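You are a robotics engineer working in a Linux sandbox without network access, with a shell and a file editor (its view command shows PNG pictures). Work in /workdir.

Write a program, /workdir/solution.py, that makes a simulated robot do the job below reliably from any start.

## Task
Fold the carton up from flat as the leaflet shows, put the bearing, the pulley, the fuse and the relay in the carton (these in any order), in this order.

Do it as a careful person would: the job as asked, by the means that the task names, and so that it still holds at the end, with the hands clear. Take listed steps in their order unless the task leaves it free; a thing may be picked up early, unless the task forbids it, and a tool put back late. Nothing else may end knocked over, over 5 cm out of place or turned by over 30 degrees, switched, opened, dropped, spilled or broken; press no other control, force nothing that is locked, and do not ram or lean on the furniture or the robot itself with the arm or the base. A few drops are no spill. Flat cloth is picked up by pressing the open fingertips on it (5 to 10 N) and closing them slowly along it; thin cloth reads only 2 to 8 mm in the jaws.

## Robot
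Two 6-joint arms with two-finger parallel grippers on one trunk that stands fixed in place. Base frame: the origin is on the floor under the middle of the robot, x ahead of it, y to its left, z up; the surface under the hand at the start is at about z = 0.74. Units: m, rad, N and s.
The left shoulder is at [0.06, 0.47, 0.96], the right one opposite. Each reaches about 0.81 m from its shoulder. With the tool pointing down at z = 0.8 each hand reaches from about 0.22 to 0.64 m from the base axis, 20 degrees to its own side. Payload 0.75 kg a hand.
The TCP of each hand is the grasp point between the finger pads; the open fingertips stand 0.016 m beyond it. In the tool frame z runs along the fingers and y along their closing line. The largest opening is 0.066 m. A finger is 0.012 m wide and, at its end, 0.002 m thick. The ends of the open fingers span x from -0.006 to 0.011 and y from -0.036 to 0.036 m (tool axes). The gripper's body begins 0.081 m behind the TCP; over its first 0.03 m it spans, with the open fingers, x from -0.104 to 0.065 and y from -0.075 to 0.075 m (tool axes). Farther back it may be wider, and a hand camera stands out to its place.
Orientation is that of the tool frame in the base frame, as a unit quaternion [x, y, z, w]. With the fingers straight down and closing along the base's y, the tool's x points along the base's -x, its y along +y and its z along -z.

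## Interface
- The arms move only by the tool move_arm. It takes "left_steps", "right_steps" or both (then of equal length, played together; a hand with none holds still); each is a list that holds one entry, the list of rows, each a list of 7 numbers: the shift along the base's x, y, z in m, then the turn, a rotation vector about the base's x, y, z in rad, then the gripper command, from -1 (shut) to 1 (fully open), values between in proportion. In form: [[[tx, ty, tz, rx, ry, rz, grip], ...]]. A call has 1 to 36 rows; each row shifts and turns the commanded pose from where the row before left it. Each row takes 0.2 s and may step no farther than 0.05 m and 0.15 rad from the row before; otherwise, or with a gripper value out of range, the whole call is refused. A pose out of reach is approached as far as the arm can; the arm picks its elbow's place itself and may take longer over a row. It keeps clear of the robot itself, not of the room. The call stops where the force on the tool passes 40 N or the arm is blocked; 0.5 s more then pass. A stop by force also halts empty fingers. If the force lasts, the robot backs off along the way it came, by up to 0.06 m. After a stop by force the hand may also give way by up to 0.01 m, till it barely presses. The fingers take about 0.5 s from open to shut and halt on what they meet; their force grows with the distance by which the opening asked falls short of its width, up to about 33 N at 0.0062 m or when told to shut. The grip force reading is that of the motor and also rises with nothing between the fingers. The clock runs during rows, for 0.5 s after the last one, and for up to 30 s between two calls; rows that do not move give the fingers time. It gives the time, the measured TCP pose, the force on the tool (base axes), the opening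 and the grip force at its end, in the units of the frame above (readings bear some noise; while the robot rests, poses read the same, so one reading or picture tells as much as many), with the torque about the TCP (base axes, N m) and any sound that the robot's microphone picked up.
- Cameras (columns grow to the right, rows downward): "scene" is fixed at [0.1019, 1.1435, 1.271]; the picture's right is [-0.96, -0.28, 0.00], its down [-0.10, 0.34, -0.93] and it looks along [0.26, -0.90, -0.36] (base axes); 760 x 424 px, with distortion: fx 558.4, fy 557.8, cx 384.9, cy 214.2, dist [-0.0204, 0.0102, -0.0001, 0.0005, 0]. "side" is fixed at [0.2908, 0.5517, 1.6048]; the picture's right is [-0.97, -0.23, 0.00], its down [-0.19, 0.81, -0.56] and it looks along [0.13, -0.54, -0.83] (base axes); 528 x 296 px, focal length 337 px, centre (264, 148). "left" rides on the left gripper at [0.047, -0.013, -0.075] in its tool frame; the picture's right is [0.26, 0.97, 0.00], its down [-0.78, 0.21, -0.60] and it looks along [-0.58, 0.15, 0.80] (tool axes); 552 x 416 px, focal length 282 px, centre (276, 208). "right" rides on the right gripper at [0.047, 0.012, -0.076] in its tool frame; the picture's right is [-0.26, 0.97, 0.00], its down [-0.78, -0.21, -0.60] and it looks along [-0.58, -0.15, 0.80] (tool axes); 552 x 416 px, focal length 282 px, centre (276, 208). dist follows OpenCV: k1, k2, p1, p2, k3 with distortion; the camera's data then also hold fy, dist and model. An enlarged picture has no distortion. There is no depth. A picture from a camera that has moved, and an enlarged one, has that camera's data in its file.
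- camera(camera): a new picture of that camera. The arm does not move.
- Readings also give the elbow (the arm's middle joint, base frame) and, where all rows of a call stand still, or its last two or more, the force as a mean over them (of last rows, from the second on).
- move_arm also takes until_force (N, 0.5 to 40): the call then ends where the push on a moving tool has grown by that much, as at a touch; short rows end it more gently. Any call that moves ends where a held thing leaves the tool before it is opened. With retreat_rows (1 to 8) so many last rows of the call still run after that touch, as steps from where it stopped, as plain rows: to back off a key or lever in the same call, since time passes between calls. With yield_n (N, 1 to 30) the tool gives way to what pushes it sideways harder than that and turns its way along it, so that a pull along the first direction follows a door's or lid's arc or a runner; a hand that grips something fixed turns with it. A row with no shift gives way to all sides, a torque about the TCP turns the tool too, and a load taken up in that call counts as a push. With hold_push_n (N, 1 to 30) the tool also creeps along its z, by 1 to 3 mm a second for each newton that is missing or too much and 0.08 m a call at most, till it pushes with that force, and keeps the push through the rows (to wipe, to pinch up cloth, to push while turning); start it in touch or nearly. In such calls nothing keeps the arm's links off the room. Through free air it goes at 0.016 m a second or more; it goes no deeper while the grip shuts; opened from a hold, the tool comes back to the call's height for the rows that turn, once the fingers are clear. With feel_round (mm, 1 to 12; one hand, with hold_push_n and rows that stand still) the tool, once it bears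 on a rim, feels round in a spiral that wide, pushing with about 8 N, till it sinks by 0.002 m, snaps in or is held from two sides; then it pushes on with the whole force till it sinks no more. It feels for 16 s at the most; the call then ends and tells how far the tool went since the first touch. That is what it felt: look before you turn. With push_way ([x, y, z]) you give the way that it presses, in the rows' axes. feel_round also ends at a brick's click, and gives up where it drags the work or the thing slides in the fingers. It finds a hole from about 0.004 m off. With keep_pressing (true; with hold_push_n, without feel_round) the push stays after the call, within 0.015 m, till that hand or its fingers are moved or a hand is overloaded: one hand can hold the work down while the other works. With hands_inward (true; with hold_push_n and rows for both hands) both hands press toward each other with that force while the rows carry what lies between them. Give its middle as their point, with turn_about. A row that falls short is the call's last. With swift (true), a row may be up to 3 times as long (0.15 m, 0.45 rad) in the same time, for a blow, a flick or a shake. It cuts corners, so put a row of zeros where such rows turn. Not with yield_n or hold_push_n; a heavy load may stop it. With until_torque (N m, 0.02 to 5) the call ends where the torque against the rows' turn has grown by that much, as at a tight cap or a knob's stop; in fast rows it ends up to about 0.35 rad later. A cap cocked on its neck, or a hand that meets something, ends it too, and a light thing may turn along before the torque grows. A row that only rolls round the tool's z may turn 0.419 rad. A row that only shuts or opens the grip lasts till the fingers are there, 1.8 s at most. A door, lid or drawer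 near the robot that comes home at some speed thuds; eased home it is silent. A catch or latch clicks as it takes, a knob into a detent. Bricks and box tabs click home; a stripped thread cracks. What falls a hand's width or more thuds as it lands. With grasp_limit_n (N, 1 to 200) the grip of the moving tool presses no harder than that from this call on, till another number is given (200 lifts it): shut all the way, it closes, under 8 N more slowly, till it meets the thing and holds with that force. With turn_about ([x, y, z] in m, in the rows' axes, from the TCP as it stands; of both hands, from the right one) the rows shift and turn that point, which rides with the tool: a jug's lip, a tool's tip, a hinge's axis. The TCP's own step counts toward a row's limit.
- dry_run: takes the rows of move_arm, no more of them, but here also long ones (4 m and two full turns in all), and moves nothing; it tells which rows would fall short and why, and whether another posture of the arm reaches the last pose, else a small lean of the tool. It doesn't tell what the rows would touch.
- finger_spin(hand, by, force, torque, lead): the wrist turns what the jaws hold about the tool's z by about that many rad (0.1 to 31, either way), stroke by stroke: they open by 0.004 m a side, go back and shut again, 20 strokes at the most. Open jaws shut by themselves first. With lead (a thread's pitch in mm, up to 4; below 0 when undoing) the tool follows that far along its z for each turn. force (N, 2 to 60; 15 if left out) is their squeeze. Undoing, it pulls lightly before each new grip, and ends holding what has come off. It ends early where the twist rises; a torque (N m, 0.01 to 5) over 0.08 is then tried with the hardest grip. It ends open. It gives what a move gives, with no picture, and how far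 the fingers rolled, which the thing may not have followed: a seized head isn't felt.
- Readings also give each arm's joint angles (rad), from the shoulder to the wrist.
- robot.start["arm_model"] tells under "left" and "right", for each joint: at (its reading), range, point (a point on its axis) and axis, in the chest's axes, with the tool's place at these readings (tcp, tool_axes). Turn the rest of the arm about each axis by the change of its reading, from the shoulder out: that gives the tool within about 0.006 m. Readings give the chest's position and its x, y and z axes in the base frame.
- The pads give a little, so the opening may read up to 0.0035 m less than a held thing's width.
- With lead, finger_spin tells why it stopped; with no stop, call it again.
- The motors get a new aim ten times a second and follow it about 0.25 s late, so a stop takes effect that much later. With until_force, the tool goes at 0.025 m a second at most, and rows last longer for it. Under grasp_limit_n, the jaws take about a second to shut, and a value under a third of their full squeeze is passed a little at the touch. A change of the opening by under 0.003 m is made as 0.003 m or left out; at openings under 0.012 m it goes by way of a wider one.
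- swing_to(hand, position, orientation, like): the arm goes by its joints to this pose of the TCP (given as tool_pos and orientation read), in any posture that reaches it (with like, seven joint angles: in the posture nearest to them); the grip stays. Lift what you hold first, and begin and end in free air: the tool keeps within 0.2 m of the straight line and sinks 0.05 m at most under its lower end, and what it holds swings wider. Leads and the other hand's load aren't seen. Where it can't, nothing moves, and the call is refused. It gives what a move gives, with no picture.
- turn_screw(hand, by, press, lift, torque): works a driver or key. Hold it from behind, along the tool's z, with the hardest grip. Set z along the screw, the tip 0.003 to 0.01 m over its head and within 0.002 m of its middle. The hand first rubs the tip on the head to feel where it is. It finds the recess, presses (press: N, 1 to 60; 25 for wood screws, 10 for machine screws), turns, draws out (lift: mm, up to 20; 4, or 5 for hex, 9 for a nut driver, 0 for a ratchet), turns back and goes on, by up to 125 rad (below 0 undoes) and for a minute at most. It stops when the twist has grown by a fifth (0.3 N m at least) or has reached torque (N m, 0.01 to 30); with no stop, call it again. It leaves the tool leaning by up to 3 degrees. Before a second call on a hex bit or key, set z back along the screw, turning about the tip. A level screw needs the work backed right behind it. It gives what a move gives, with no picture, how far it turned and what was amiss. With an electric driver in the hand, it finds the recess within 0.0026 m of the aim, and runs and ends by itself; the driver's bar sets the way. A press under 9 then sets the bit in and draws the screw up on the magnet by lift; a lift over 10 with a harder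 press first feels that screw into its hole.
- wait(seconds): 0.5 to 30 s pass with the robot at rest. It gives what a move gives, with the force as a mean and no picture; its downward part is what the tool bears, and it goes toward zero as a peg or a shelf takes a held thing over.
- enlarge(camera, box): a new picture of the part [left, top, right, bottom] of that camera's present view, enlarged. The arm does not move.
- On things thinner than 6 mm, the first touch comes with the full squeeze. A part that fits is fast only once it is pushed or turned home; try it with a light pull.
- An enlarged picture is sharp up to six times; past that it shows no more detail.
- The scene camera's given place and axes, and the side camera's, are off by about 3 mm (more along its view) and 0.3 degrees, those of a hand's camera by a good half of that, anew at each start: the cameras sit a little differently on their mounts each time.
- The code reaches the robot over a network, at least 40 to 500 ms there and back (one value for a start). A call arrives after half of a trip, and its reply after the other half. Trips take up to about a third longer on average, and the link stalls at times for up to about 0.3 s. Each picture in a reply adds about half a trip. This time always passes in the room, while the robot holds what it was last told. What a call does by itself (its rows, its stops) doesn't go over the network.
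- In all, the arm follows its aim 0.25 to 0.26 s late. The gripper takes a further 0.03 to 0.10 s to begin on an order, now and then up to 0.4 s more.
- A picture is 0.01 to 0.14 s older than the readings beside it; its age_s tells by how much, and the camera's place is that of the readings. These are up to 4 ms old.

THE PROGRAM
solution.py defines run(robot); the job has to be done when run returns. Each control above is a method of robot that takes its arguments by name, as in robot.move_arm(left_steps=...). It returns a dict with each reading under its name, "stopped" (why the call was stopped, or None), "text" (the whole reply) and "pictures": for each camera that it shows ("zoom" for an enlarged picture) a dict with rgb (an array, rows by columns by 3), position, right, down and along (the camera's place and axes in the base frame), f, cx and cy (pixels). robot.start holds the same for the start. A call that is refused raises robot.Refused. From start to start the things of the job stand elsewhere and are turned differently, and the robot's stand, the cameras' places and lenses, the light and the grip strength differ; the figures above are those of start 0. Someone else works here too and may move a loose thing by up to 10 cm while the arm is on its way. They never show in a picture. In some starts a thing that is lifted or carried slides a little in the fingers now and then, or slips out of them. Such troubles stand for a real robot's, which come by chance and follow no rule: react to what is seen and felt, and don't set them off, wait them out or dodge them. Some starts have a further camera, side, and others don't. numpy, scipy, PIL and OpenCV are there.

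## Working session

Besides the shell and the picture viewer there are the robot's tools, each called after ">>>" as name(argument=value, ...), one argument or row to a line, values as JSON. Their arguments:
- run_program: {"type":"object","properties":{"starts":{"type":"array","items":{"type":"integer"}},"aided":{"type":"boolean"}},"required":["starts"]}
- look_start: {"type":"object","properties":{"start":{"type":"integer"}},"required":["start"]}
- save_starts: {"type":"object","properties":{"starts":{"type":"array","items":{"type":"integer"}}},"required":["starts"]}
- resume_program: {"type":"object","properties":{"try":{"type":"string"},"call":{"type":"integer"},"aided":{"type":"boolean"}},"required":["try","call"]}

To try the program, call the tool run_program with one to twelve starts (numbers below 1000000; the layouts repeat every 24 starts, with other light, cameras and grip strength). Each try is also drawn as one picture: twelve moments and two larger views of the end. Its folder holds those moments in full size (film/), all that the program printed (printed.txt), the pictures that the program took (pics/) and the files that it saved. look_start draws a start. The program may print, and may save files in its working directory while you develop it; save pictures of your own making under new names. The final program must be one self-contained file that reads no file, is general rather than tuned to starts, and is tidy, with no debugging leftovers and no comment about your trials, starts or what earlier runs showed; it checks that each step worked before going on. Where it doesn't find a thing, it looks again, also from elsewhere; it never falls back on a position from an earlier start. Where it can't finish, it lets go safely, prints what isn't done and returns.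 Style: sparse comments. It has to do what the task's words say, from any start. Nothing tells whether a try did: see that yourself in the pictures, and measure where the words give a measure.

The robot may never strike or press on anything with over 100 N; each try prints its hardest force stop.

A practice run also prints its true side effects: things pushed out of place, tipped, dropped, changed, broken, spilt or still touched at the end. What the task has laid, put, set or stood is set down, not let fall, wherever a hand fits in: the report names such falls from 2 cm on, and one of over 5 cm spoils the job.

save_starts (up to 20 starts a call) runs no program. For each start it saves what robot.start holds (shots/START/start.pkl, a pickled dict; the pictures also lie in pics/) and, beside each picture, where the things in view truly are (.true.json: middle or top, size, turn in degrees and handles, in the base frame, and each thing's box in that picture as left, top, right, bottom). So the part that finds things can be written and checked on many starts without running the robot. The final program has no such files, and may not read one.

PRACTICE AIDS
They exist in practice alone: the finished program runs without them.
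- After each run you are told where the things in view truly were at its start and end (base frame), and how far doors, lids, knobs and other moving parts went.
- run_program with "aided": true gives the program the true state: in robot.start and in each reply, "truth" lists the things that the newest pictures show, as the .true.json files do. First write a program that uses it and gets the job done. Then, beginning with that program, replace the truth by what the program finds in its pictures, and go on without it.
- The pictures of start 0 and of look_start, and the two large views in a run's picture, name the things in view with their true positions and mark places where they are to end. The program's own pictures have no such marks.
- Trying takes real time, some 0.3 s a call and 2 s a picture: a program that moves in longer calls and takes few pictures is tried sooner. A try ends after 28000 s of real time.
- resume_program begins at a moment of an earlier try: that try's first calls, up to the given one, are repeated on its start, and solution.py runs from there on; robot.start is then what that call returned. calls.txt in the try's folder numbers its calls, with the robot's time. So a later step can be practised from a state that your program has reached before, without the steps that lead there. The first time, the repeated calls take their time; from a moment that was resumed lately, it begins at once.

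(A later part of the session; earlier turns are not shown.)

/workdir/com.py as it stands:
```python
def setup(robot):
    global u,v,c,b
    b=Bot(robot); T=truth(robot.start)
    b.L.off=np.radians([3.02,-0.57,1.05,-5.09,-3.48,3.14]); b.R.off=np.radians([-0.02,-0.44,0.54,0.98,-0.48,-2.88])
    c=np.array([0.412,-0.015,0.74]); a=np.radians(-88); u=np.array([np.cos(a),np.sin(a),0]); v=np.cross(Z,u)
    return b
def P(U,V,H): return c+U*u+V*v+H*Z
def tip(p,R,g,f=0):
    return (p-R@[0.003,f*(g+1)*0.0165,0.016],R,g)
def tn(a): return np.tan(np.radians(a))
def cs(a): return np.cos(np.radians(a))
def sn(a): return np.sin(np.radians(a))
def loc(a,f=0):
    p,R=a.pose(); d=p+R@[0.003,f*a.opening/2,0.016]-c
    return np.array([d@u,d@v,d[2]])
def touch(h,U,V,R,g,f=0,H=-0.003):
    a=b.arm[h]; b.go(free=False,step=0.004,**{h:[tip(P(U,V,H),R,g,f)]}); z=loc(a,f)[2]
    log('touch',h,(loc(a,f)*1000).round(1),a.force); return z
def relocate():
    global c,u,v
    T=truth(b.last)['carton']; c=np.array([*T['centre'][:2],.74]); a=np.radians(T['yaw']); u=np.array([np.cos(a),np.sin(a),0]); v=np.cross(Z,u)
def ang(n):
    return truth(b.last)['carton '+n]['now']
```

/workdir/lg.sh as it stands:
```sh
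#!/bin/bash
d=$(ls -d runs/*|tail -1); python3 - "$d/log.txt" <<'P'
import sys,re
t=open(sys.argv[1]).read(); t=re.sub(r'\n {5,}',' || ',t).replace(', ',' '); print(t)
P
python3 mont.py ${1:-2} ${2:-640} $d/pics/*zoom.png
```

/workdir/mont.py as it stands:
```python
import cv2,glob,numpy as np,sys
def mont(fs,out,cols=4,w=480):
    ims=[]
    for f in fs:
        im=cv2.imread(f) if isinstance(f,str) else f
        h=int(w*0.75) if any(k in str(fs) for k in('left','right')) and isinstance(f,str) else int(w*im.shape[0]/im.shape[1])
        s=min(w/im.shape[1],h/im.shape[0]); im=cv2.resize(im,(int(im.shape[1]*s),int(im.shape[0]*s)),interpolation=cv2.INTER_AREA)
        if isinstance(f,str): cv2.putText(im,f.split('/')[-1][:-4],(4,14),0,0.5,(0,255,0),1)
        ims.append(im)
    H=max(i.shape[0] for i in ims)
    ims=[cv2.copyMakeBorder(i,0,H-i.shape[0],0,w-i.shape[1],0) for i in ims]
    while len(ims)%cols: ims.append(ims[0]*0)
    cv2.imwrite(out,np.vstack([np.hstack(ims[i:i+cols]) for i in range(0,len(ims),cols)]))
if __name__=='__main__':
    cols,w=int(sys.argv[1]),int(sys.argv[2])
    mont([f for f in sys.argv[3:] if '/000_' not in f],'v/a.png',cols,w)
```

```bash
cd /workdir; ./lg.sh 3 500 | grep -v '^touch\|^reach\|^hold'
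```

```text
ear aim [-181 100 18] at [-178 98 17] [1 4 -6] lbe=13 c=[412 -17 742] -88 0
ear aim [-154 100 57] at [-139 91 58] [-12 8 1]  c=[412 -17 742] -88 0
under aim [-166 105 9] at [-163 106 11] [-9 3 3]  c=[412 -17 742] -88 0
0.0
roll l err [0.3 -1.3 1.8] F [2 0 4] || c=[410 -20 742] -89 0
out l err [1.3 0.1 1.1] F [8 -4 -6] || c=[410 -20 742] -89 0
down aim [-80 146 4] at [-75 147 10] [3 -1 4]  c=[409 -25 742] -88 0
25 aim [-80 120 20] at [-90 126 14] [26 -9 -8] bw=10 c=[405 -23 743] -87 1
50 aim [-80 107 36] at [-59 76 29] [16 -10 -5]  c=[403 -22 742] -86 0
80 aim [-80 85 46] at [-65 58 39] [14 -9 -5]  c=[403 -22 742] -86 0
110 aim [-80 61 44] at [-70 41 38] [13 -8 -4]  c=[403 -22 742] -86 0
off aim [-80 125 100] at [-83 125 94] [2 -1 -6]  c=[403 -22 742] -86 0
ear aim [-181 -100 18] at [-186 -101 14] [-1 6 -7] lfe=11 c=[403 -32 742] -85 0
ear aim [-154 -100 57] at [-157 -101 59] [-8 16 14] lfe=55 c=[403 -32 742] -86 0
under aim [-166 -105 9] at [-168 -107 8] [-4 5 4] lfe=24 c=[403 -32 742] -86 0
0.0019
roll l err [1.0 0.9 0.6] F [-6 4 5] || fw=43 lfe=47 c=[401 -31 742] -87 0
out l err [0.9 0.3 -0.7] F [6 -4 -6] || fw=18 lfe=24 c=[406 -31 741] -87 0
down aim [40 -146 4] at [42 -148 8] [-4 9 6] fw=8 lfe=24 c=[405 -36 741] -87 0
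25 aim [40 -120 20] at [45 -134 17] [-8 -1 -5] fw=19 lfe=24 c=[405 -36 741] -87 0
50 aim [40 -107 36] at [46 -121 35] [-10 -3 -5] fw=39 lfe=23 c=[410 -38 741] -88 0
80 aim [40 -85 46] at [40 -76 49] [-10 6 2] fw=90 lfe=23 c=[411 -39 741] -88 0
110 aim [40 -61 44] at [43 -65 48] [-16 12 8] fw=103 lfe=23 low=-4 c=[411 -39 743] -88 1
off aim [40 -125 100] at [39 -125 95] [0 -1 -6] fw=51 lfe=23 c=[411 -39 741] -88 0
by ear aim [-165 -115 15] at [-165 -116 14] [2 -1 3] fw=50 lfe=23 c=[406 -47 741] -88 0
ear90 aim [-127 -60 61] at [-130 -59 59] [-7 6 1] fw=55 lfe=82 c=[406 -48 741] -88 0
ear150 aim [-70 -78 46] at [-72 -75 45] [-5 7 4] fw=46 lfe=146 c=[406 -48 741] -88 0
off aim [-144 -66 120] at [-145 -63 118] [1 0 -5] fw=46 lfe=74 c=[406 -48 741] -88 0
by ear aim [-165 113 -19] at [-161 126 4] [-15 11 24] fw=46 c=[408 -51 742] -90 0
ear90 aim [-127 113 52] at [-128 110 46] [-12 7 1] fw=46 c=[407 -50 741] -89 0
ear150 aim [-70 113 29] at [-71 111 23] [-14 10 3] fw=46 c=[407 -50 741] -89 0
off aim [-144 113 120] at [-147 113 111] [1 -1 -6] fw=46 c=[407 -51 741] -89 0
by ear aim [165 -116 12] at [164 -119 12] [-2 -2 6] fw=26 lfe=73 c=[408 -46 741] -87 0
ear90 aim [127 -65 62] at [128 -64 61] [-6 -6 2] fw=59 lfe=73 rfe=75 c=[410 -45 741] -86 0
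ear150 aim [70 -81 46] at [70 -79 46] [-4 -4 4] fw=48 lfe=73 rfe=154 c=[410 -45 741] -86 0
off aim [144 -70 120] at [142 -69 121] [0 0 -6] fw=45 lfe=73 rfe=80 c=[410 -44 741] -86 0
by ear aim [165 113 -19] at [163 124 3] [-15 -8 25] fw=45 lfe=73 c=[412 -43 741] -85 0
ear90 aim [127 113 52] at [127 111 46] [-9 -4 1] fw=45 lfe=73 c=[411 -43 741] -85 0
ear150 aim [70 113 29] at [71 113 24] [-9 -6 2] fw=45 lfe=73 c=[411 -43 741] -85 0
off aim [144 113 120] at [144 112 114] [2 0 -6] fw=45 lfe=73 c=[411 -43 741] -85 0
flap aim [232 0 30] at [229 1 32] [1 -4 -6] fw=45 lfe=73 rfe=80 riw=6 row=9 rwt=7 c=[408 -35 741] -85 0
flap aim [205 0 78] at [193 -5 79] [0 0 -5] fw=45 lfe=73 rfe=80 c=[408 -34 741] -85 0
off aim [254 0 50] at [253 0 50] [-2 0 2] fw=45 lfe=73 rfe=80 c=[408 -34 741] -85 0
under r err [-0.5 1.9 1.1] F [-7 -2 4] || fw=45 lfe=73 c=[408 -34 741] -85 0
up r err [-3.3 8.9 2.2] F [1 1 -6] || fw=45 lfe=73 rfe=80 c=[408 -34 741] -85 0
curl r err [-5.5 10.6 0.3] F [-8 -4 1] || fw=45 lfe=73 rfe=80 c=[408 -34 741] -85 0
raise r err [-3.4 4.4 -0.6] F [-7 -5 2] || fw=45 lfe=73 rfe=80 c=[408 -34 741] -85 0
over r err [-1.3 0.2 -1.6] F [-7 -6 2] || fw=45 lfe=73 rfe=80 c=[408 -34 741] -85 0
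down r err [-0.3 0.7 -1.3] F [-7 -6 2] || fw=45 lfe=73 rfe=80 c=[408 -34 741] -85 0
home r err [1.9 1.9 2.8] F [4 4 -5] || fw=45 lfe=73 rfe=80 c=[408 -34 741] -85 0
squeeze r err [0.4 1.7 1.0] F [4 4 -4] || fw=45 lfe=73 rfe=80 c=[408 -34 741] -85 0
0.0
open r err [0.1 -0.3 1.2] F [1 1 2] || fw=45 lfe=73 rfe=80 c=[408 -34 741] -85 0
up r err [-0.3 -0.0 0.8] F [0 1 -6] || fw=45 lfe=73 rfe=80 c=[408 -34 741] -85 0
flap aim [-232 0 30] at [-232 -1 28] [0 4 -6] fw=45 lfe=73 liw=6 low=8 lwt=6 rfe=79 c=[404 -38 741] -85 0
flap aim [-205 0 78] at [-205 -2 76] [0 4 -4] fw=45 lfe=73 liw=11 low=30 lwt=12 rfe=79 c=[404 -38 741] -85 0
off aim [-254 0 50] at [-254 1 50] [1 0 4] fw=45 lfe=73 low=7 rfe=79 c=[404 -38 741] -85 0
under l err [-1.6 -0.5 -1.1] F [-5 2 4] || fw=45 low=7 rfe=79 c=[404 -38 741] -85 0
up l err [-3.6 -5.5 0.5] F [1 -1 -6] || fw=45 lfe=73 low=7 rfe=79 c=[404 -38 741] -85 0
curl l err [-5.8 -7.5 0.4] F [-7 5 1] || fw=45 lfe=73 low=7 rfe=79 c=[404 -38 741] -85 0
raise l err [-4.2 -0.9 -2.1] F [-8 7 1] || fw=45 lfe=73 low=7 rfe=79 c=[404 -38 741] -85 0
over l err [-1.5 1.3 -2.5] F [-7 7 2] || fw=45 lfe=73 low=7 rfe=79 c=[404 -38 741] -85 0
down l err [-0.4 2.2 -1.9] F [-8 9 3] || fw=45 lfe=73 low=7 rfe=79 c=[404 -38 741] -85 0
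home l err [1.3 0.2 0.5] F [7 -9 -4] || fw=45 lfe=73 low=7 rfe=79 c=[404 -38 741] -85 0
squeeze l err [1.2 0.5 0.5] F [7 -6 -2] || fw=45 lfe=73 low=7 rfe=79 c=[404 -38 741] -85 0
0.0
open l err [-0.2 0.2 0.3] F [0 2 -3] || fw=45 lfe=73 low=7 rfe=79 c=[404 -38 741] -85 0
up l err [-1.3 0.3 -3.2] F [1 0 -5] || fw=45 lfe=73 low=7 rfe=79 c=[404 -38 741] -85 0
```

```bash
cd /workdir; ls; wc -l lib1.py com.py p1.py
```

```text
com.py
e1.py
e2.py
e3.py
e4.py
e5.py
e6.py
e7.py
e8.py
e9.py
fit0.py
kin0.py
lg.sh
lib0.py
lib1.py
mont.py
p1.py
pics
rect.py
runs
shots
solution.py
start0
t1.py
t2.py
t3.py
t4.py
t5.py
t6.py
t7.py
v
  112 lib1.py
   23 com.py
  108 p1.py
  243 total
```

```bash
cd /workdir; cat lib1.py com.py p1.py
```

```text
import numpy as np, json, pickle, time, cv2
from scipy.spatial.transform import Rotation as Rot
LOG=open('log.txt','w')
def log(*a):
    print(*[np.round(x,4).tolist() if isinstance(x,(np.ndarray,list,tuple,float,np.floating)) else x for x in a],file=LOG,flush=True)
Z=np.array([0,0,1.])
def unit(v):
    v=np.asarray(v,float); return v/np.linalg.norm(v)
def frame(z,y):
    z=unit(z); y=unit(np.asarray(y,float)-np.dot(y,z)*z); return np.column_stack([np.cross(y,z),y,z])
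def rot(w): return Rot.from_rotvec(w).as_matrix()
def rotvec(R): return Rot.from_matrix(R).as_rotvec()
K=[0,1,3,4,5,6]
BAND=np.array([.0027,.013,.006,.004,.004,.004]); SAG=np.array([0,2.0,1.6,2.5,6,0])/1000; KP=np.array([43,265,227,10,37,10.])
class Arm:
    def __init__(s,start,h):
        m=start['arm_model'][h]; s.h=h
        C=np.array(start['chest axes']).T; o=np.array(start['chest position'])
        s.at=np.array(m['at'])[K]; s.pt=np.array(m['point'])[K]@C.T+o; s.ax=np.array(m['axis'])[K]@C.T; s.ax/=np.linalg.norm(s.ax,axis=1)[:,None]
        s.tcp=C@m['tcp']+o; s.R=Rot.from_matrix(C@np.array(m['tool_axes']).T).as_matrix(); s.lim=np.array(m['range'])[K]
        s.off=np.zeros(6); s.read(start); s.cmd=s.fk(s.q-s.sag(s.q))[:2]; s.push=np.zeros(3); s.aim=s.q.copy(); s.sgn=np.zeros(6); s.bias=np.zeros(6); s.grip=float(np.clip(s.opening/0.033-1,-1,1))
    def read(s,r):
        h=s.h; s.raw=np.array(r[h+'_tool_pos']),Rot.from_quat(r[h+'_orientation']).as_matrix()
        q=np.array(r[h+'_joint angles'])[K]; p,R,J,_=s.fk(q)
        W=np.array([1e4]*3+[1e3]*3); e=np.r_[s.raw[0]-p,rotvec(s.raw[1]@R.T)]*W; J=J*W[:,None]
        s.q=q+np.linalg.solve(J.T@J+np.eye(6)/0.002**2,J.T@e); s.opening=r[h+'_opening']; s.force=np.array(r[h+'_ft_force'])
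    def sag(s,q):
        p,R,J,P=s.fk(q); t=np.zeros(6)
        for m,c,n in((0.8,(P[1]+P[2])/2,2),(0.9,P[3],3),(0.9,p-0.11*R[:,2],6)):
            t[:n]+=np.sum(J[3:].T[:n]*np.cross(c-P[:n],[0,0,-9.81*m]),1)
        return t*SAG
    def pose(s): return s.fk(s.q+s.off)[:2]
    def goal(s): return s.fk(s.aim+s.off)[:2]
    def fk(s,q):
        R=np.eye(3); t=np.zeros(3); A=[];P=[]
        E=Rot.from_rotvec(s.ax*(q-s.at)[:,None]).as_matrix()
        for i in range(6):
            A.append(R@s.ax[i]); P.append(R@s.pt[i]+t)
            t=t+R@(s.pt[i]-E[i]@s.pt[i]); R=R@E[i]
        p=R@s.tcp+t; A=np.array(A); P=np.array(P)
        return p,R@s.R,np.vstack([np.cross(A,p-P).T,A.T]),P
    def ik(s,p,R,q=None):
        q=(s.at if q is None else q).copy()
        for i in range(60):
            a,B,J,_=s.fk(q); e=np.r_[p-a,rotvec(R@B.T)]
            W=np.array([1,1,1,.2,.2,.2]); J=J*W[:,None]; e=e*W
            if np.linalg.norm(e)<1e-4: break
            d=np.linalg.solve(J.T@J+1e-4*np.eye(6),J.T@e); q=np.clip(q+d/max(1,abs(d).max()/0.3),s.lim[:,0],s.lim[:,1])
        return q,np.linalg.norm(e)
    def rows(s,way,step,turn):
        p,R=s.goal(); out=[]; ref=s.q.copy()
        for P,S,g in way:
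            P=p if P is None else np.asarray(P,float); S=R if S is None else S
            s.grip=s.grip if g is None else g
            w=rotvec(S@R.T); n=max(1,int(np.ceil(max(np.linalg.norm(P-p)/step,np.linalg.norm(w)/turn)-1e-6)))
            for t in np.arange(1,n+1)/n:
                q,e=s.ik(p+t*(P-p),rot(t*w)@R,s.aim+s.off); q=q-s.off
                if e>1e-3: raise RuntimeError(f'UNREACH {s.h} {P} {e} {q}')
                d=q-ref; mv=np.abs(d)>0.0015; s.sgn[mv]=np.sign(d[mv]); ref[mv]=q[mv]; s.aim=q
                a,B=s.fk(q+BAND*s.sgn+s.bias-s.sag(q)+s.fk(q)[2][:3].T@s.push/KP)[:2]
                dp=a-s.cmd[0]; dw=rotvec(B@s.cmd[1].T); m=int(np.ceil(max(np.linalg.norm(dp)/0.049,np.linalg.norm(dw)/0.148,1e-3)))
                out+=[[*map(float,dp/m),*map(float,dw/m),float(s.grip)]]*m; s.cmd=a,B
            p,R=P,S
        return out
class Bot:
    def __init__(s,robot):
        s.r=robot; s.last=robot.start; s.recs=[]
        s.arm={h:Arm(robot.start,h) for h in('left','right')}; s.L,s.R=s.arm['left'],s.arm['right']
    def go(s,step=0.035,turn=0.12,free=True,kw={},note='',**ways):
        q0={h:s.arm[h].q.copy() for h in ways}
        rows={h:s.arm[h].rows(w,step,turn) for h,w in ways.items()}
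        n=max(map(len,rows.values()))
        for h in rows: rows[h]+=[[0.]*6+[s.arm[h].grip]]*(n-len(rows[h]))
        for i in range(0,n,36):
            s.last=s.r.move_arm(**{h+'_steps':[rows[h][i:i+36]] for h in rows},**kw)
            if s.last['stopped']:
                log('STOP',s.last['stopped'][:90]); break
        for a in s.arm.values(): a.read(s.last)
        if s.last['stopped']:
            for h in rows: a=s.arm[h]; a.cmd=a.raw; a.aim=a.q.copy()
        for h in rows:
            a=s.arm[h]; p,R=a.pose(); P,S=a.goal()
            if free:
                mv=np.abs(a.q-q0[h])>0.002; a.bias+=np.clip(a.aim-a.q,-.012,.012)*np.where(mv,0.5,0.7)
            if np.linalg.norm(p-P)>.04: log('FAR',s.last['text'][-600:])
            if note: log(note,h[0],'err',((p-P)*1000).round(1),'F',a.force.round().astype(int))
        extra=[l for l in s.last['text'].split('\n') if not l.startswith(('t:','left','right','chest','stop'))]
        if extra: log('  TXT',' | '.join(extra))
        if 'truth' in s.last and note: log('     ',angles(s.last))
        return s.last
    def settle(s,*hs,tol=0.0015):
        for k in range(3):
            bad=[h for h in hs if np.linalg.norm(s.arm[h].pose()[0]-s.arm[h].goal()[0])>tol]
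            if not bad: break
            s.go(**{h:[(None,None,None)] for h in bad})
    def cam(s,c):
        r=s.r.camera(camera=c); s.rec(c,r); return r
    def zoom(s,c,box):
        r=s.r.enlarge(camera=c,box=[int(b) for b in box]); s.rec(c,r); return r
    def see(s,c,p,size=0.3):
        C=s.r.start['pictures'][c] if c in s.r.start['pictures'] else s.cam(c)['pictures'][c]
        s.r.start['pictures'][c]=C
        d=p-C['position']; z=d@C['along']; x=C['cx']+C['f']*(d@C['right'])/z; y=C['cy']+C['f']*(d@C['down'])/z; w=C['f']*size/z/2
        H,W=C['rgb'].shape[:2]
        return s.zoom(c,[max(0,x-w),max(0,y-w*.56),min(W,x+w),min(H,y+w*.56)])
    def rec(s,c,r):
        s.recs.append((c,{k:v for k,v in r.items()},{h:(a.q,a.pose()) for h,a in s.arm.items()}))
    def save(s): pickle.dump(s.recs,open('recs.pkl','wb'))
def truth(r): return {t['name']:t for t in r.get('truth',[])}
def angles(r):
    T=truth(r)
    return ' '.join(f"{''.join(w[0] for w in n.split()[1:])}={t['now']:.0f}" for n,t in sorted(T.items()) if "now" in t and abs(t["now"])>2.5)+(f" c={[round(x*1000) for x in T['carton']['centre']]} {T['carton']['yaw']:.0f} {T['carton']['tilt']}" if 'carton' in T else '')
def setup(robot):
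    global u,v,c,b
    b=Bot(robot); T=truth(robot.start)
    b.L.off=np.radians([3.02,-0.57,1.05,-5.09,-3.48,3.14]); b.R.off=np.radians([-0.02,-0.44,0.54,0.98,-0.48,-2.88])
    c=np.array([0.412,-0.015,0.74]); a=np.radians(-88); u=np.array([np.cos(a),np.sin(a),0]); v=np.cross(Z,u)
    return b
def P(U,V,H): return c+U*u+V*v+H*Z
def tip(p,R,g,f=0):
    return (p-R@[0.003,f*(g+1)*0.0165,0.016],R,g)
def tn(a): return np.tan(np.radians(a))
def cs(a): return np.cos(np.radians(a))
def sn(a): return np.sin(np.radians(a))
def loc(a,f=0):
    p,R=a.pose(); d=p+R@[0.003,f*a.opening/2,0.016]-c
    return np.array([d@u,d@v,d[2]])
def touch(h,U,V,R,g,f=0,H=-0.003):
    a=b.arm[h]; b.go(free=False,step=0.004,**{h:[tip(P(U,V,H),R,g,f)]}); z=loc(a,f)[2]
    log('touch',h,(loc(a,f)*1000).round(1),a.force); return z
def relocate():
    global c,u,v
    T=truth(b.last)['carton']; c=np.array([*T['centre'][:2],.74]); a=np.radians(T['yaw']); u=np.array([np.cos(a),np.sin(a),0]); v=np.cross(Z,u)
def ang(n):
    return truth(b.last)['carton '+n]['now']
HAND={-1:'left',1:'right'}; SU={'left':-1,'right':1}
def side(h,lean=30,tilt=0):
    s=SU[h]; return frame(-Z-s*tn(lean)*u-tn(tilt)*v/cs(lean),-s*v)
def endwise(h,tilt,lean=0):
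    s=SU[h]; return frame(-Z-s*tn(tilt)*u-tn(lean)*v,-u)
def fsign(R,d): return 1 if R[:,1]@d>0 else -1
def reach(a): return round(float(np.linalg.norm(a.fk(a.aim+a.off)[3][4]-a.pt[1])),3)
def park(h):
    a=b.arm[h]; s=SU[h]; a.push=0*Z; p,R=a.goal()
    b.go(free=False,**{h:[(p-.03*R[:,2],R,None),(np.r_[(p-.03*R[:,2])[:2],.87],R,None),(np.array([.36,-s*.24,.9]),R,None)]})
def hold(h,U,V,R,g=1,f=14):
    a=b.arm[h]; a.push=0*Z
    b.go(**{h:[tip(P(U,V,.11),R,g),tip(P(U,V,.02),R,g)]}); b.settle(h)
    z=touch(h,U,V,R,g,H=.001); a.push=-f*Z
    b.go(free=False,**{h:[tip(P(U,V,z),R,g)]},note='hold'); relocate(); log('reach',reach(a))
class Tip:
    def __init__(s,h,R,g,out):
        s.h=h; s.a=b.arm[h]; s.R=R; s.g=g; s.f=fsign(R,out) if out is not None else 0; s.z=.003
    def to(s,pts,n=None,step=.02,free=False):
        b.go(free=free,step=step,**{s.h:[tip(P(U,V,H+s.z),s.R,s.g,s.f) for U,V,H in pts]})
        if n is not None: log(n,'aim',np.round(np.array(pts[-1])*1000).astype(int),'at',((loc(s.a,s.f)-[0,0,s.z])*1000).round().astype(int),s.a.force.round().astype(int),angles(b.last))
    def plant(s,U,V):
        s.to([(U,V,.11),(U,V,.015)],step=.035,free=True); b.settle(s.h); s.z=touch(s.h,U,V,s.R,s.g,s.f,H=-.001)
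def view(U=0,V=0,w=.4): b.see('scene',P(U,V,.04),w)
def handle(h,sv):
    s=SU[h]; o=HAND[-s]; V0=sv*.1; a=b.arm[h]
    hold(o,-s*.1,V0,side(o,20),-1)
    t=Tip(h,endwise(h,14),1,s*u); t.plant(s*.1905,V0)
    def arc(d,r): return (s*(.1147+r*cs(d)),V0,r*sn(d))
    a.push=-s*2.5*u; t.to([(s*.186,V0,.0005),(s*.184,V0,.001)],step=.006)
    t.to([arc(d,.069) for d in (3,6,10,15)],'ear',.003)
    a.push=2.5*(-s*cs(35)*u-sn(35)*Z); t.to([arc(d,.069) for d in (20,28,36,45,55)],'ear',.005); a.push=0*Z
    t.to([arc(53,.09),(s*.2,V0,.05)])
    t.R=endwise(h,40); V0=sv*.105
    t.to([(s*.205,V0,.02),(s*.2,V0,.008),(s*.166,V0,.009)],'under')
    b.go(free=False,**{h:[(None,None,-1)]*3}); log(a.opening)
    park(o)
    p0,R0=a.goal(); c0=P(0,sv*.077,.003)
    def at(d): E=rot(sv*np.radians(d)*u); return (c0+E@(p0-c0),E@R0,None)
    b.go(free=False,note='roll',**{h:[at(d) for d in range(5,46,5)]})
    b.go(free=False,**{h:[at(35),at(25),at(18)]})
    b.go(free=False,**{h:[(None,None,.5)]*3})
    p,R=a.goal(); b.go(note='out',**{h:[(p-.06*R[:,2],None,None)]}); relocate()
def overfold(h,sv,U0,top=160):
    s=SU[h]; o=HAND[-s]; a=b.arm[h]
    b.go(**{h:[tip(P(s*.16,sv*.14,.12),side(h,32,sv*8),-.4)]})
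    hold(o,U0,-sv*.035,side(o,32),1,18)
    t=Tip(h,side(h,32,sv*8),-.4,sv*v); t.z=.006
    t.to([(U0,sv*.146,.1),(U0,sv*.146,.004)],'down',.035,True); log('reach',reach(a))
    def arc(d,r): return (U0,sv*(.077+r*cs(d)),r*sn(d))
    t.to([(U0,sv*.133,.004)])
    for d in (25,50,80,110):
        a.push=-4.5*sv*v*sn(d+20); t.to([arc(d-12,.047),arc(d,.047)],d,.01)
    a.push=-2*sv*v; t.to([arc(90,.047)]); a.push=0*Z
    t.to([(U0,sv*.125,.045),(U0,sv*.125,.1)],'off')
    park(h); park(o); relocate()

def ear(h,sv):
    s=SU[h]; w=min(ang('front wall'),ang('back wall')); w=ang('front wall' if sv<0 else 'back wall')
    t=Tip(h,side(h,22),-1,None)
    def pt(p,d=.052,k=.036,off=.012):
        al=d*cs(p)+off*sn(p); n=d*sn(p)-off*cs(p)
        return (s*(.1147+al),sv*(.077+k*cs(w)-n*sn(w)),k*sn(w)+n*cs(w))
    p=pt(-8); t.to([(p[0],p[1],.11),p],'by ear',.035,True)
    t.to([pt(a) for a in range(10,91,20)],'ear90',.015)
    t.to([pt(a) for a in range(110,161,10)],'ear150',.015)
    t.to([pt(a) for a in range(130,79,-20)]+[pt(70)]); p=pt(70); t.to([(p[0],p[1],.12)],'off')
def ears(h):
    s=SU[h]; o=HAND[-s]
    hold(o,-s*.06,0,side(o,25),1,14)
    ear(h,-1); ear(h,1); view(s*.1); park(h); park(o); relocate()

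def end(h):
    s=SU[h]; o=HAND[-s]; a=b.arm[h]
    hold(o,-s*.05,0,side(o,25),1,14)
    t=Tip(h,endwise(h,14),1,s*u); t.plant(s*.242,0)
    def pol(r,d): return r*np.array([cs(d),sn(d)])
    def at(p): return (s*(.118+p[0]),0,p[1])
    def edge(A,C): return at(pol(.061,A)+pol(.057,A+C))
    a.push=-s*2.5*u; t.to([(s*.238,0,.0005),(s*.236,0,.001)],step=.006)
    t.to([edge(d,d) for d in (1,2,4,7,10)],'flap',.003)
    a.push=2.5*(-s*cs(30)*u-sn(30)*Z); t.to([edge(d,12) for d in (15,20,25,30,36)],'flap',.006); a.push=0*Z
    t.to([at(pol(.145,38)),at(pol(.145,20))],'off')
    def pose(A,C,w,tilt):
        B=A+C; T=pol(.061,A)
        p=T+pol(.059,B)+[.004,-.016] if B<104 else T+pol(.043,B)+pol(.003,B-90)
        R=endwise(h,tilt); U,V,H=at(p)
        return tip(P(U,V,H+t.z),R,w/.033-1,fsign(R,-s*u))
    p,R,g=pose(14,0,.015,12)
    b.go(free=False,note='under',**{h:[(p+s*.02*u+.01*Z,R,g),(p+s*.005*u,R,g)]})
    def run_(L,n,f): a.push=f; b.go(free=False,step=.012,note=n,**{h:[pose(*x) for x in L]})
    run_([(20,8,.015,12),(28,18,.015,12),(35,26,.015,12)],'up',-s*1.5*u)
    run_([(35,C,.015,12) for C in (40,55,70)],'curl',-s*2*u-Z)
    run_([(A,72,.015+(A-35)/55*.045,15) for A in (46,57,68,79,90)],'raise',-s*u-2*Z); view(s*.12,0,.3)
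    run_([(90,85,.058,18),(90,100,.054,16),(90,115,.048,12)],'over',-2*Z); view(s*.12,0,.3)
    run_([(90,130,.042,9),(90,145,.033,6),(90,160,.023,3)],'down',-2*Z); view(s*.12,0,.3)
    run_([(90,172,.014,0),(90,180,.010,0)],'home',0*Z)
    b.go(free=False,note='squeeze',**{h:[(None,None,-1)]*3}); log(a.opening); view(s*.12,0,.3)
    b.go(free=False,note='open',**{h:[(None,None,.2)]*3})
    p,R=a.goal(); b.go(free=False,note='up',**{h:[(p+.08*Z,R,None)]}); park(h); park(o); relocate(); view(s*.1)
def run(robot):
    b=setup(robot); b.cam('side')
    try:
        handle('left',1); overfold('left',1,-.08)
        handle('left',-1); overfold('left',-1,.04)
        ears('left'); ears('right'); view()
        end('right'); end('left')
    finally: b.save()
```

View /workdir/start0/pics/000_side.png

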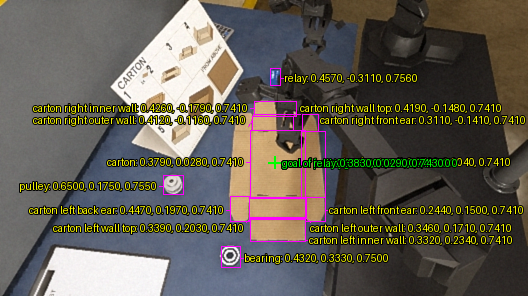

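```bash
cd /workdir; ls runs/027_start4 runs/027_start4/film; cat lg.sh; cat shots/4/pics/000_scene.true.json 2>/dev/null | head -c 5000; ls shots/4 shots/4/pics
```

```text
runs/027_start4:
calls.txt
film
film.png
log.txt
pics
printed.txt
recs.pkl
solution.py

runs/027_start4/film:
00_0s.png
01_18s.png
02_39s.png
03_56s.png
04_74s.png
05_94s.png
06_124s.png
07_147s.png
08_174s.png
09_204s.png
10_242s.png
11_283s.png
#!/bin/bash
d=$(ls -d runs/*|tail -1); python3 - "$d/log.txt" <<'P'
import sys,re
t=open(sys.argv[1]).read(); t=re.sub(r'\n {5,}',' || ',t).replace(', ',' '); print(t)
P
python3 mont.py ${1:-2} ${2:-640} $d/pics/*zoom.png
{"time_s": 0.0, "things": [{"name": "carton", "centre": [0.412, -0.015, 0.741], "size": [0.236, 0.153, 0.003], "yaw": -88.0, "tilt": 0, "foot_top_z": [0.74, 0.743], "box": [294, 200, 405, 272]}, {"name": "bearing", "centre": [0.458, 0.274, 0.75], "size": [0.047, 0.047, 0.021], "yaw": 107.0, "tilt": 0, "foot_top_z": [0.74, 0.761], "box": [319, 164, 337, 179]}, {"name": "carton inside", "top": [0.416, -0.014, 0.743], "size": [0.192, 0.126], "yaw": -88.0}, {"name": "pulley", "centre": [0.488, 0.381, 0.755], "size": [0.05, 0.05, 0.031], "yaw": 166.0, "tilt": 0, "foot_top_z": [0.74, 0.771], "box": [318, 147, 336, 162]}, {"name": "fuse", "centre": [0.283, -0.354, 0.754], "size": [0.079, 0.04, 0.029], "yaw": 149.0, "tilt": 0, "foot_top_z": [0.74, 0.769], "box": [302, 342, 360, 382]}, {"name": "relay", "centre": [0.627, -0.362, 0.756], "size": [0.06, 0.034, 0.032], "yaw": 27.0, "tilt": 0, "foot_top_z": [0.74, 0.772], "box": [520, 286, 555, 323]}, {"name": "carton left front ear", "centre": [0.302, 0.131, 0.741], "handles": [[0.305, 0.161, 0.741]], "moves": "turns", "axis": [1.0, 0.04, 0.0], "pivot": [0.302, 0.096, 0.741], "now": 0.0, "shut_open":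 [90.0, 0.0], "box": [266, 200, 294, 218]}, {"name": "carton left outer wall", "centre": [0.407, 0.133, 0.741], "moves": "turns", "axis": [1.0, 0.04, 0.0], "pivot": [0.408, 0.104, 0.741], "now": 0.0, "shut_open": [90.0, 0.0], "box": [287, 190, 359, 213]}, {"name": "carton left wall top", "centre": [0.405, 0.165, 0.741], "moves": "turns", "axis": [1.0, 0.04, 0.0], "pivot": [0.405, 0.162, 0.741], "now": 0.0, "shut_open": [90.0, 0.0], "box": [289, 189, 349, 202]}, {"name": "carton left inner wall", "centre": [0.404, 0.197, 0.741], "handles": [[0.403, 0.218, 0.741]], "moves": "turns", "axis": [1.0, 0.04, 0.0], "pivot": [0.405, 0.168, 0.741], "now": 0.0, "shut_open": [90.0, 0.0], "box": [284, 180, 347, 200]}, {"name": "carton right front ear", "centre": [0.314, -0.168, 0.741], "handles": [[0.319, -0.198, 0.741]], "moves": "turns", "axis": [-1.0, -0.04, 0.0], "pivot": [0.311, -0.134, 0.741], "now": 0.0, "shut_open": [90.0, 0.0], "box": [298, 271, 339, 301]}, {"name": "carton front wall", "centre": [0.307, -0.019, 0.741], "moves": "turns", "axis": [-0.04, 1.0, 0.0], "pivot": [0.336, -0.018, 0.741], "now": 0.0, "shut_open": [90.0, 0.0], "box": [269, 213, 327, 279]}, {"name": "carton right outer wall", "centre": [0.418, -0.162, 0.741], "moves": "turns", "axis": [-1.0, -0.04, 0.0], "pivot": [0.417, -0.133, 0.741], "now": 0.0, "shut_open": [90.0, 0.0], "box": [328, 252, 419, 291]}, {"name": "carton right wall top", "centre": [0.42, -0.194, 0.741], "moves": "turns", "axis": [-1.0, -0.04, 0.0], "pivot": [0.419, -0.191, 0.741], "now": 0.0, "shut_open": [90.0, 0.0], "box": [340, 268, 418, 292]}, {"name": "carton right inner wall", "centre": [0.421, -0.226, 0.741], "handles": [[0.422, -0.247, 0.741]], "moves": "turns", "axis": [-1.0, -0.04, 0.0], "pivot": [0.42, -0.198, 0.741], "now": 0.0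, "shut_open": [90.0, 0.0], "box": [342, 270, 433, 312]}, {"name": "carton left back ear", "centre": [0.511, 0.139, 0.741], "handles": [[0.506, 0.169, 0.741]], "moves": "turns", "axis": [1.0, 0.04, 0.0], "pivot": [0.514, 0.104, 0.741], "now": 0.0, "shut_open": [90.0, 0.0], "box": [350, 185, 381, 200]}]}shots/4:
pics
start.pkl

shots/4/pics:
000_left.json
000_left.png
000_left.true.json
000_right.json
000_right.png
000_right.true.json
000_scene.json
000_scene.png
000_scene.true.json
000_side.json
000_side.png
000_side.true.json
```

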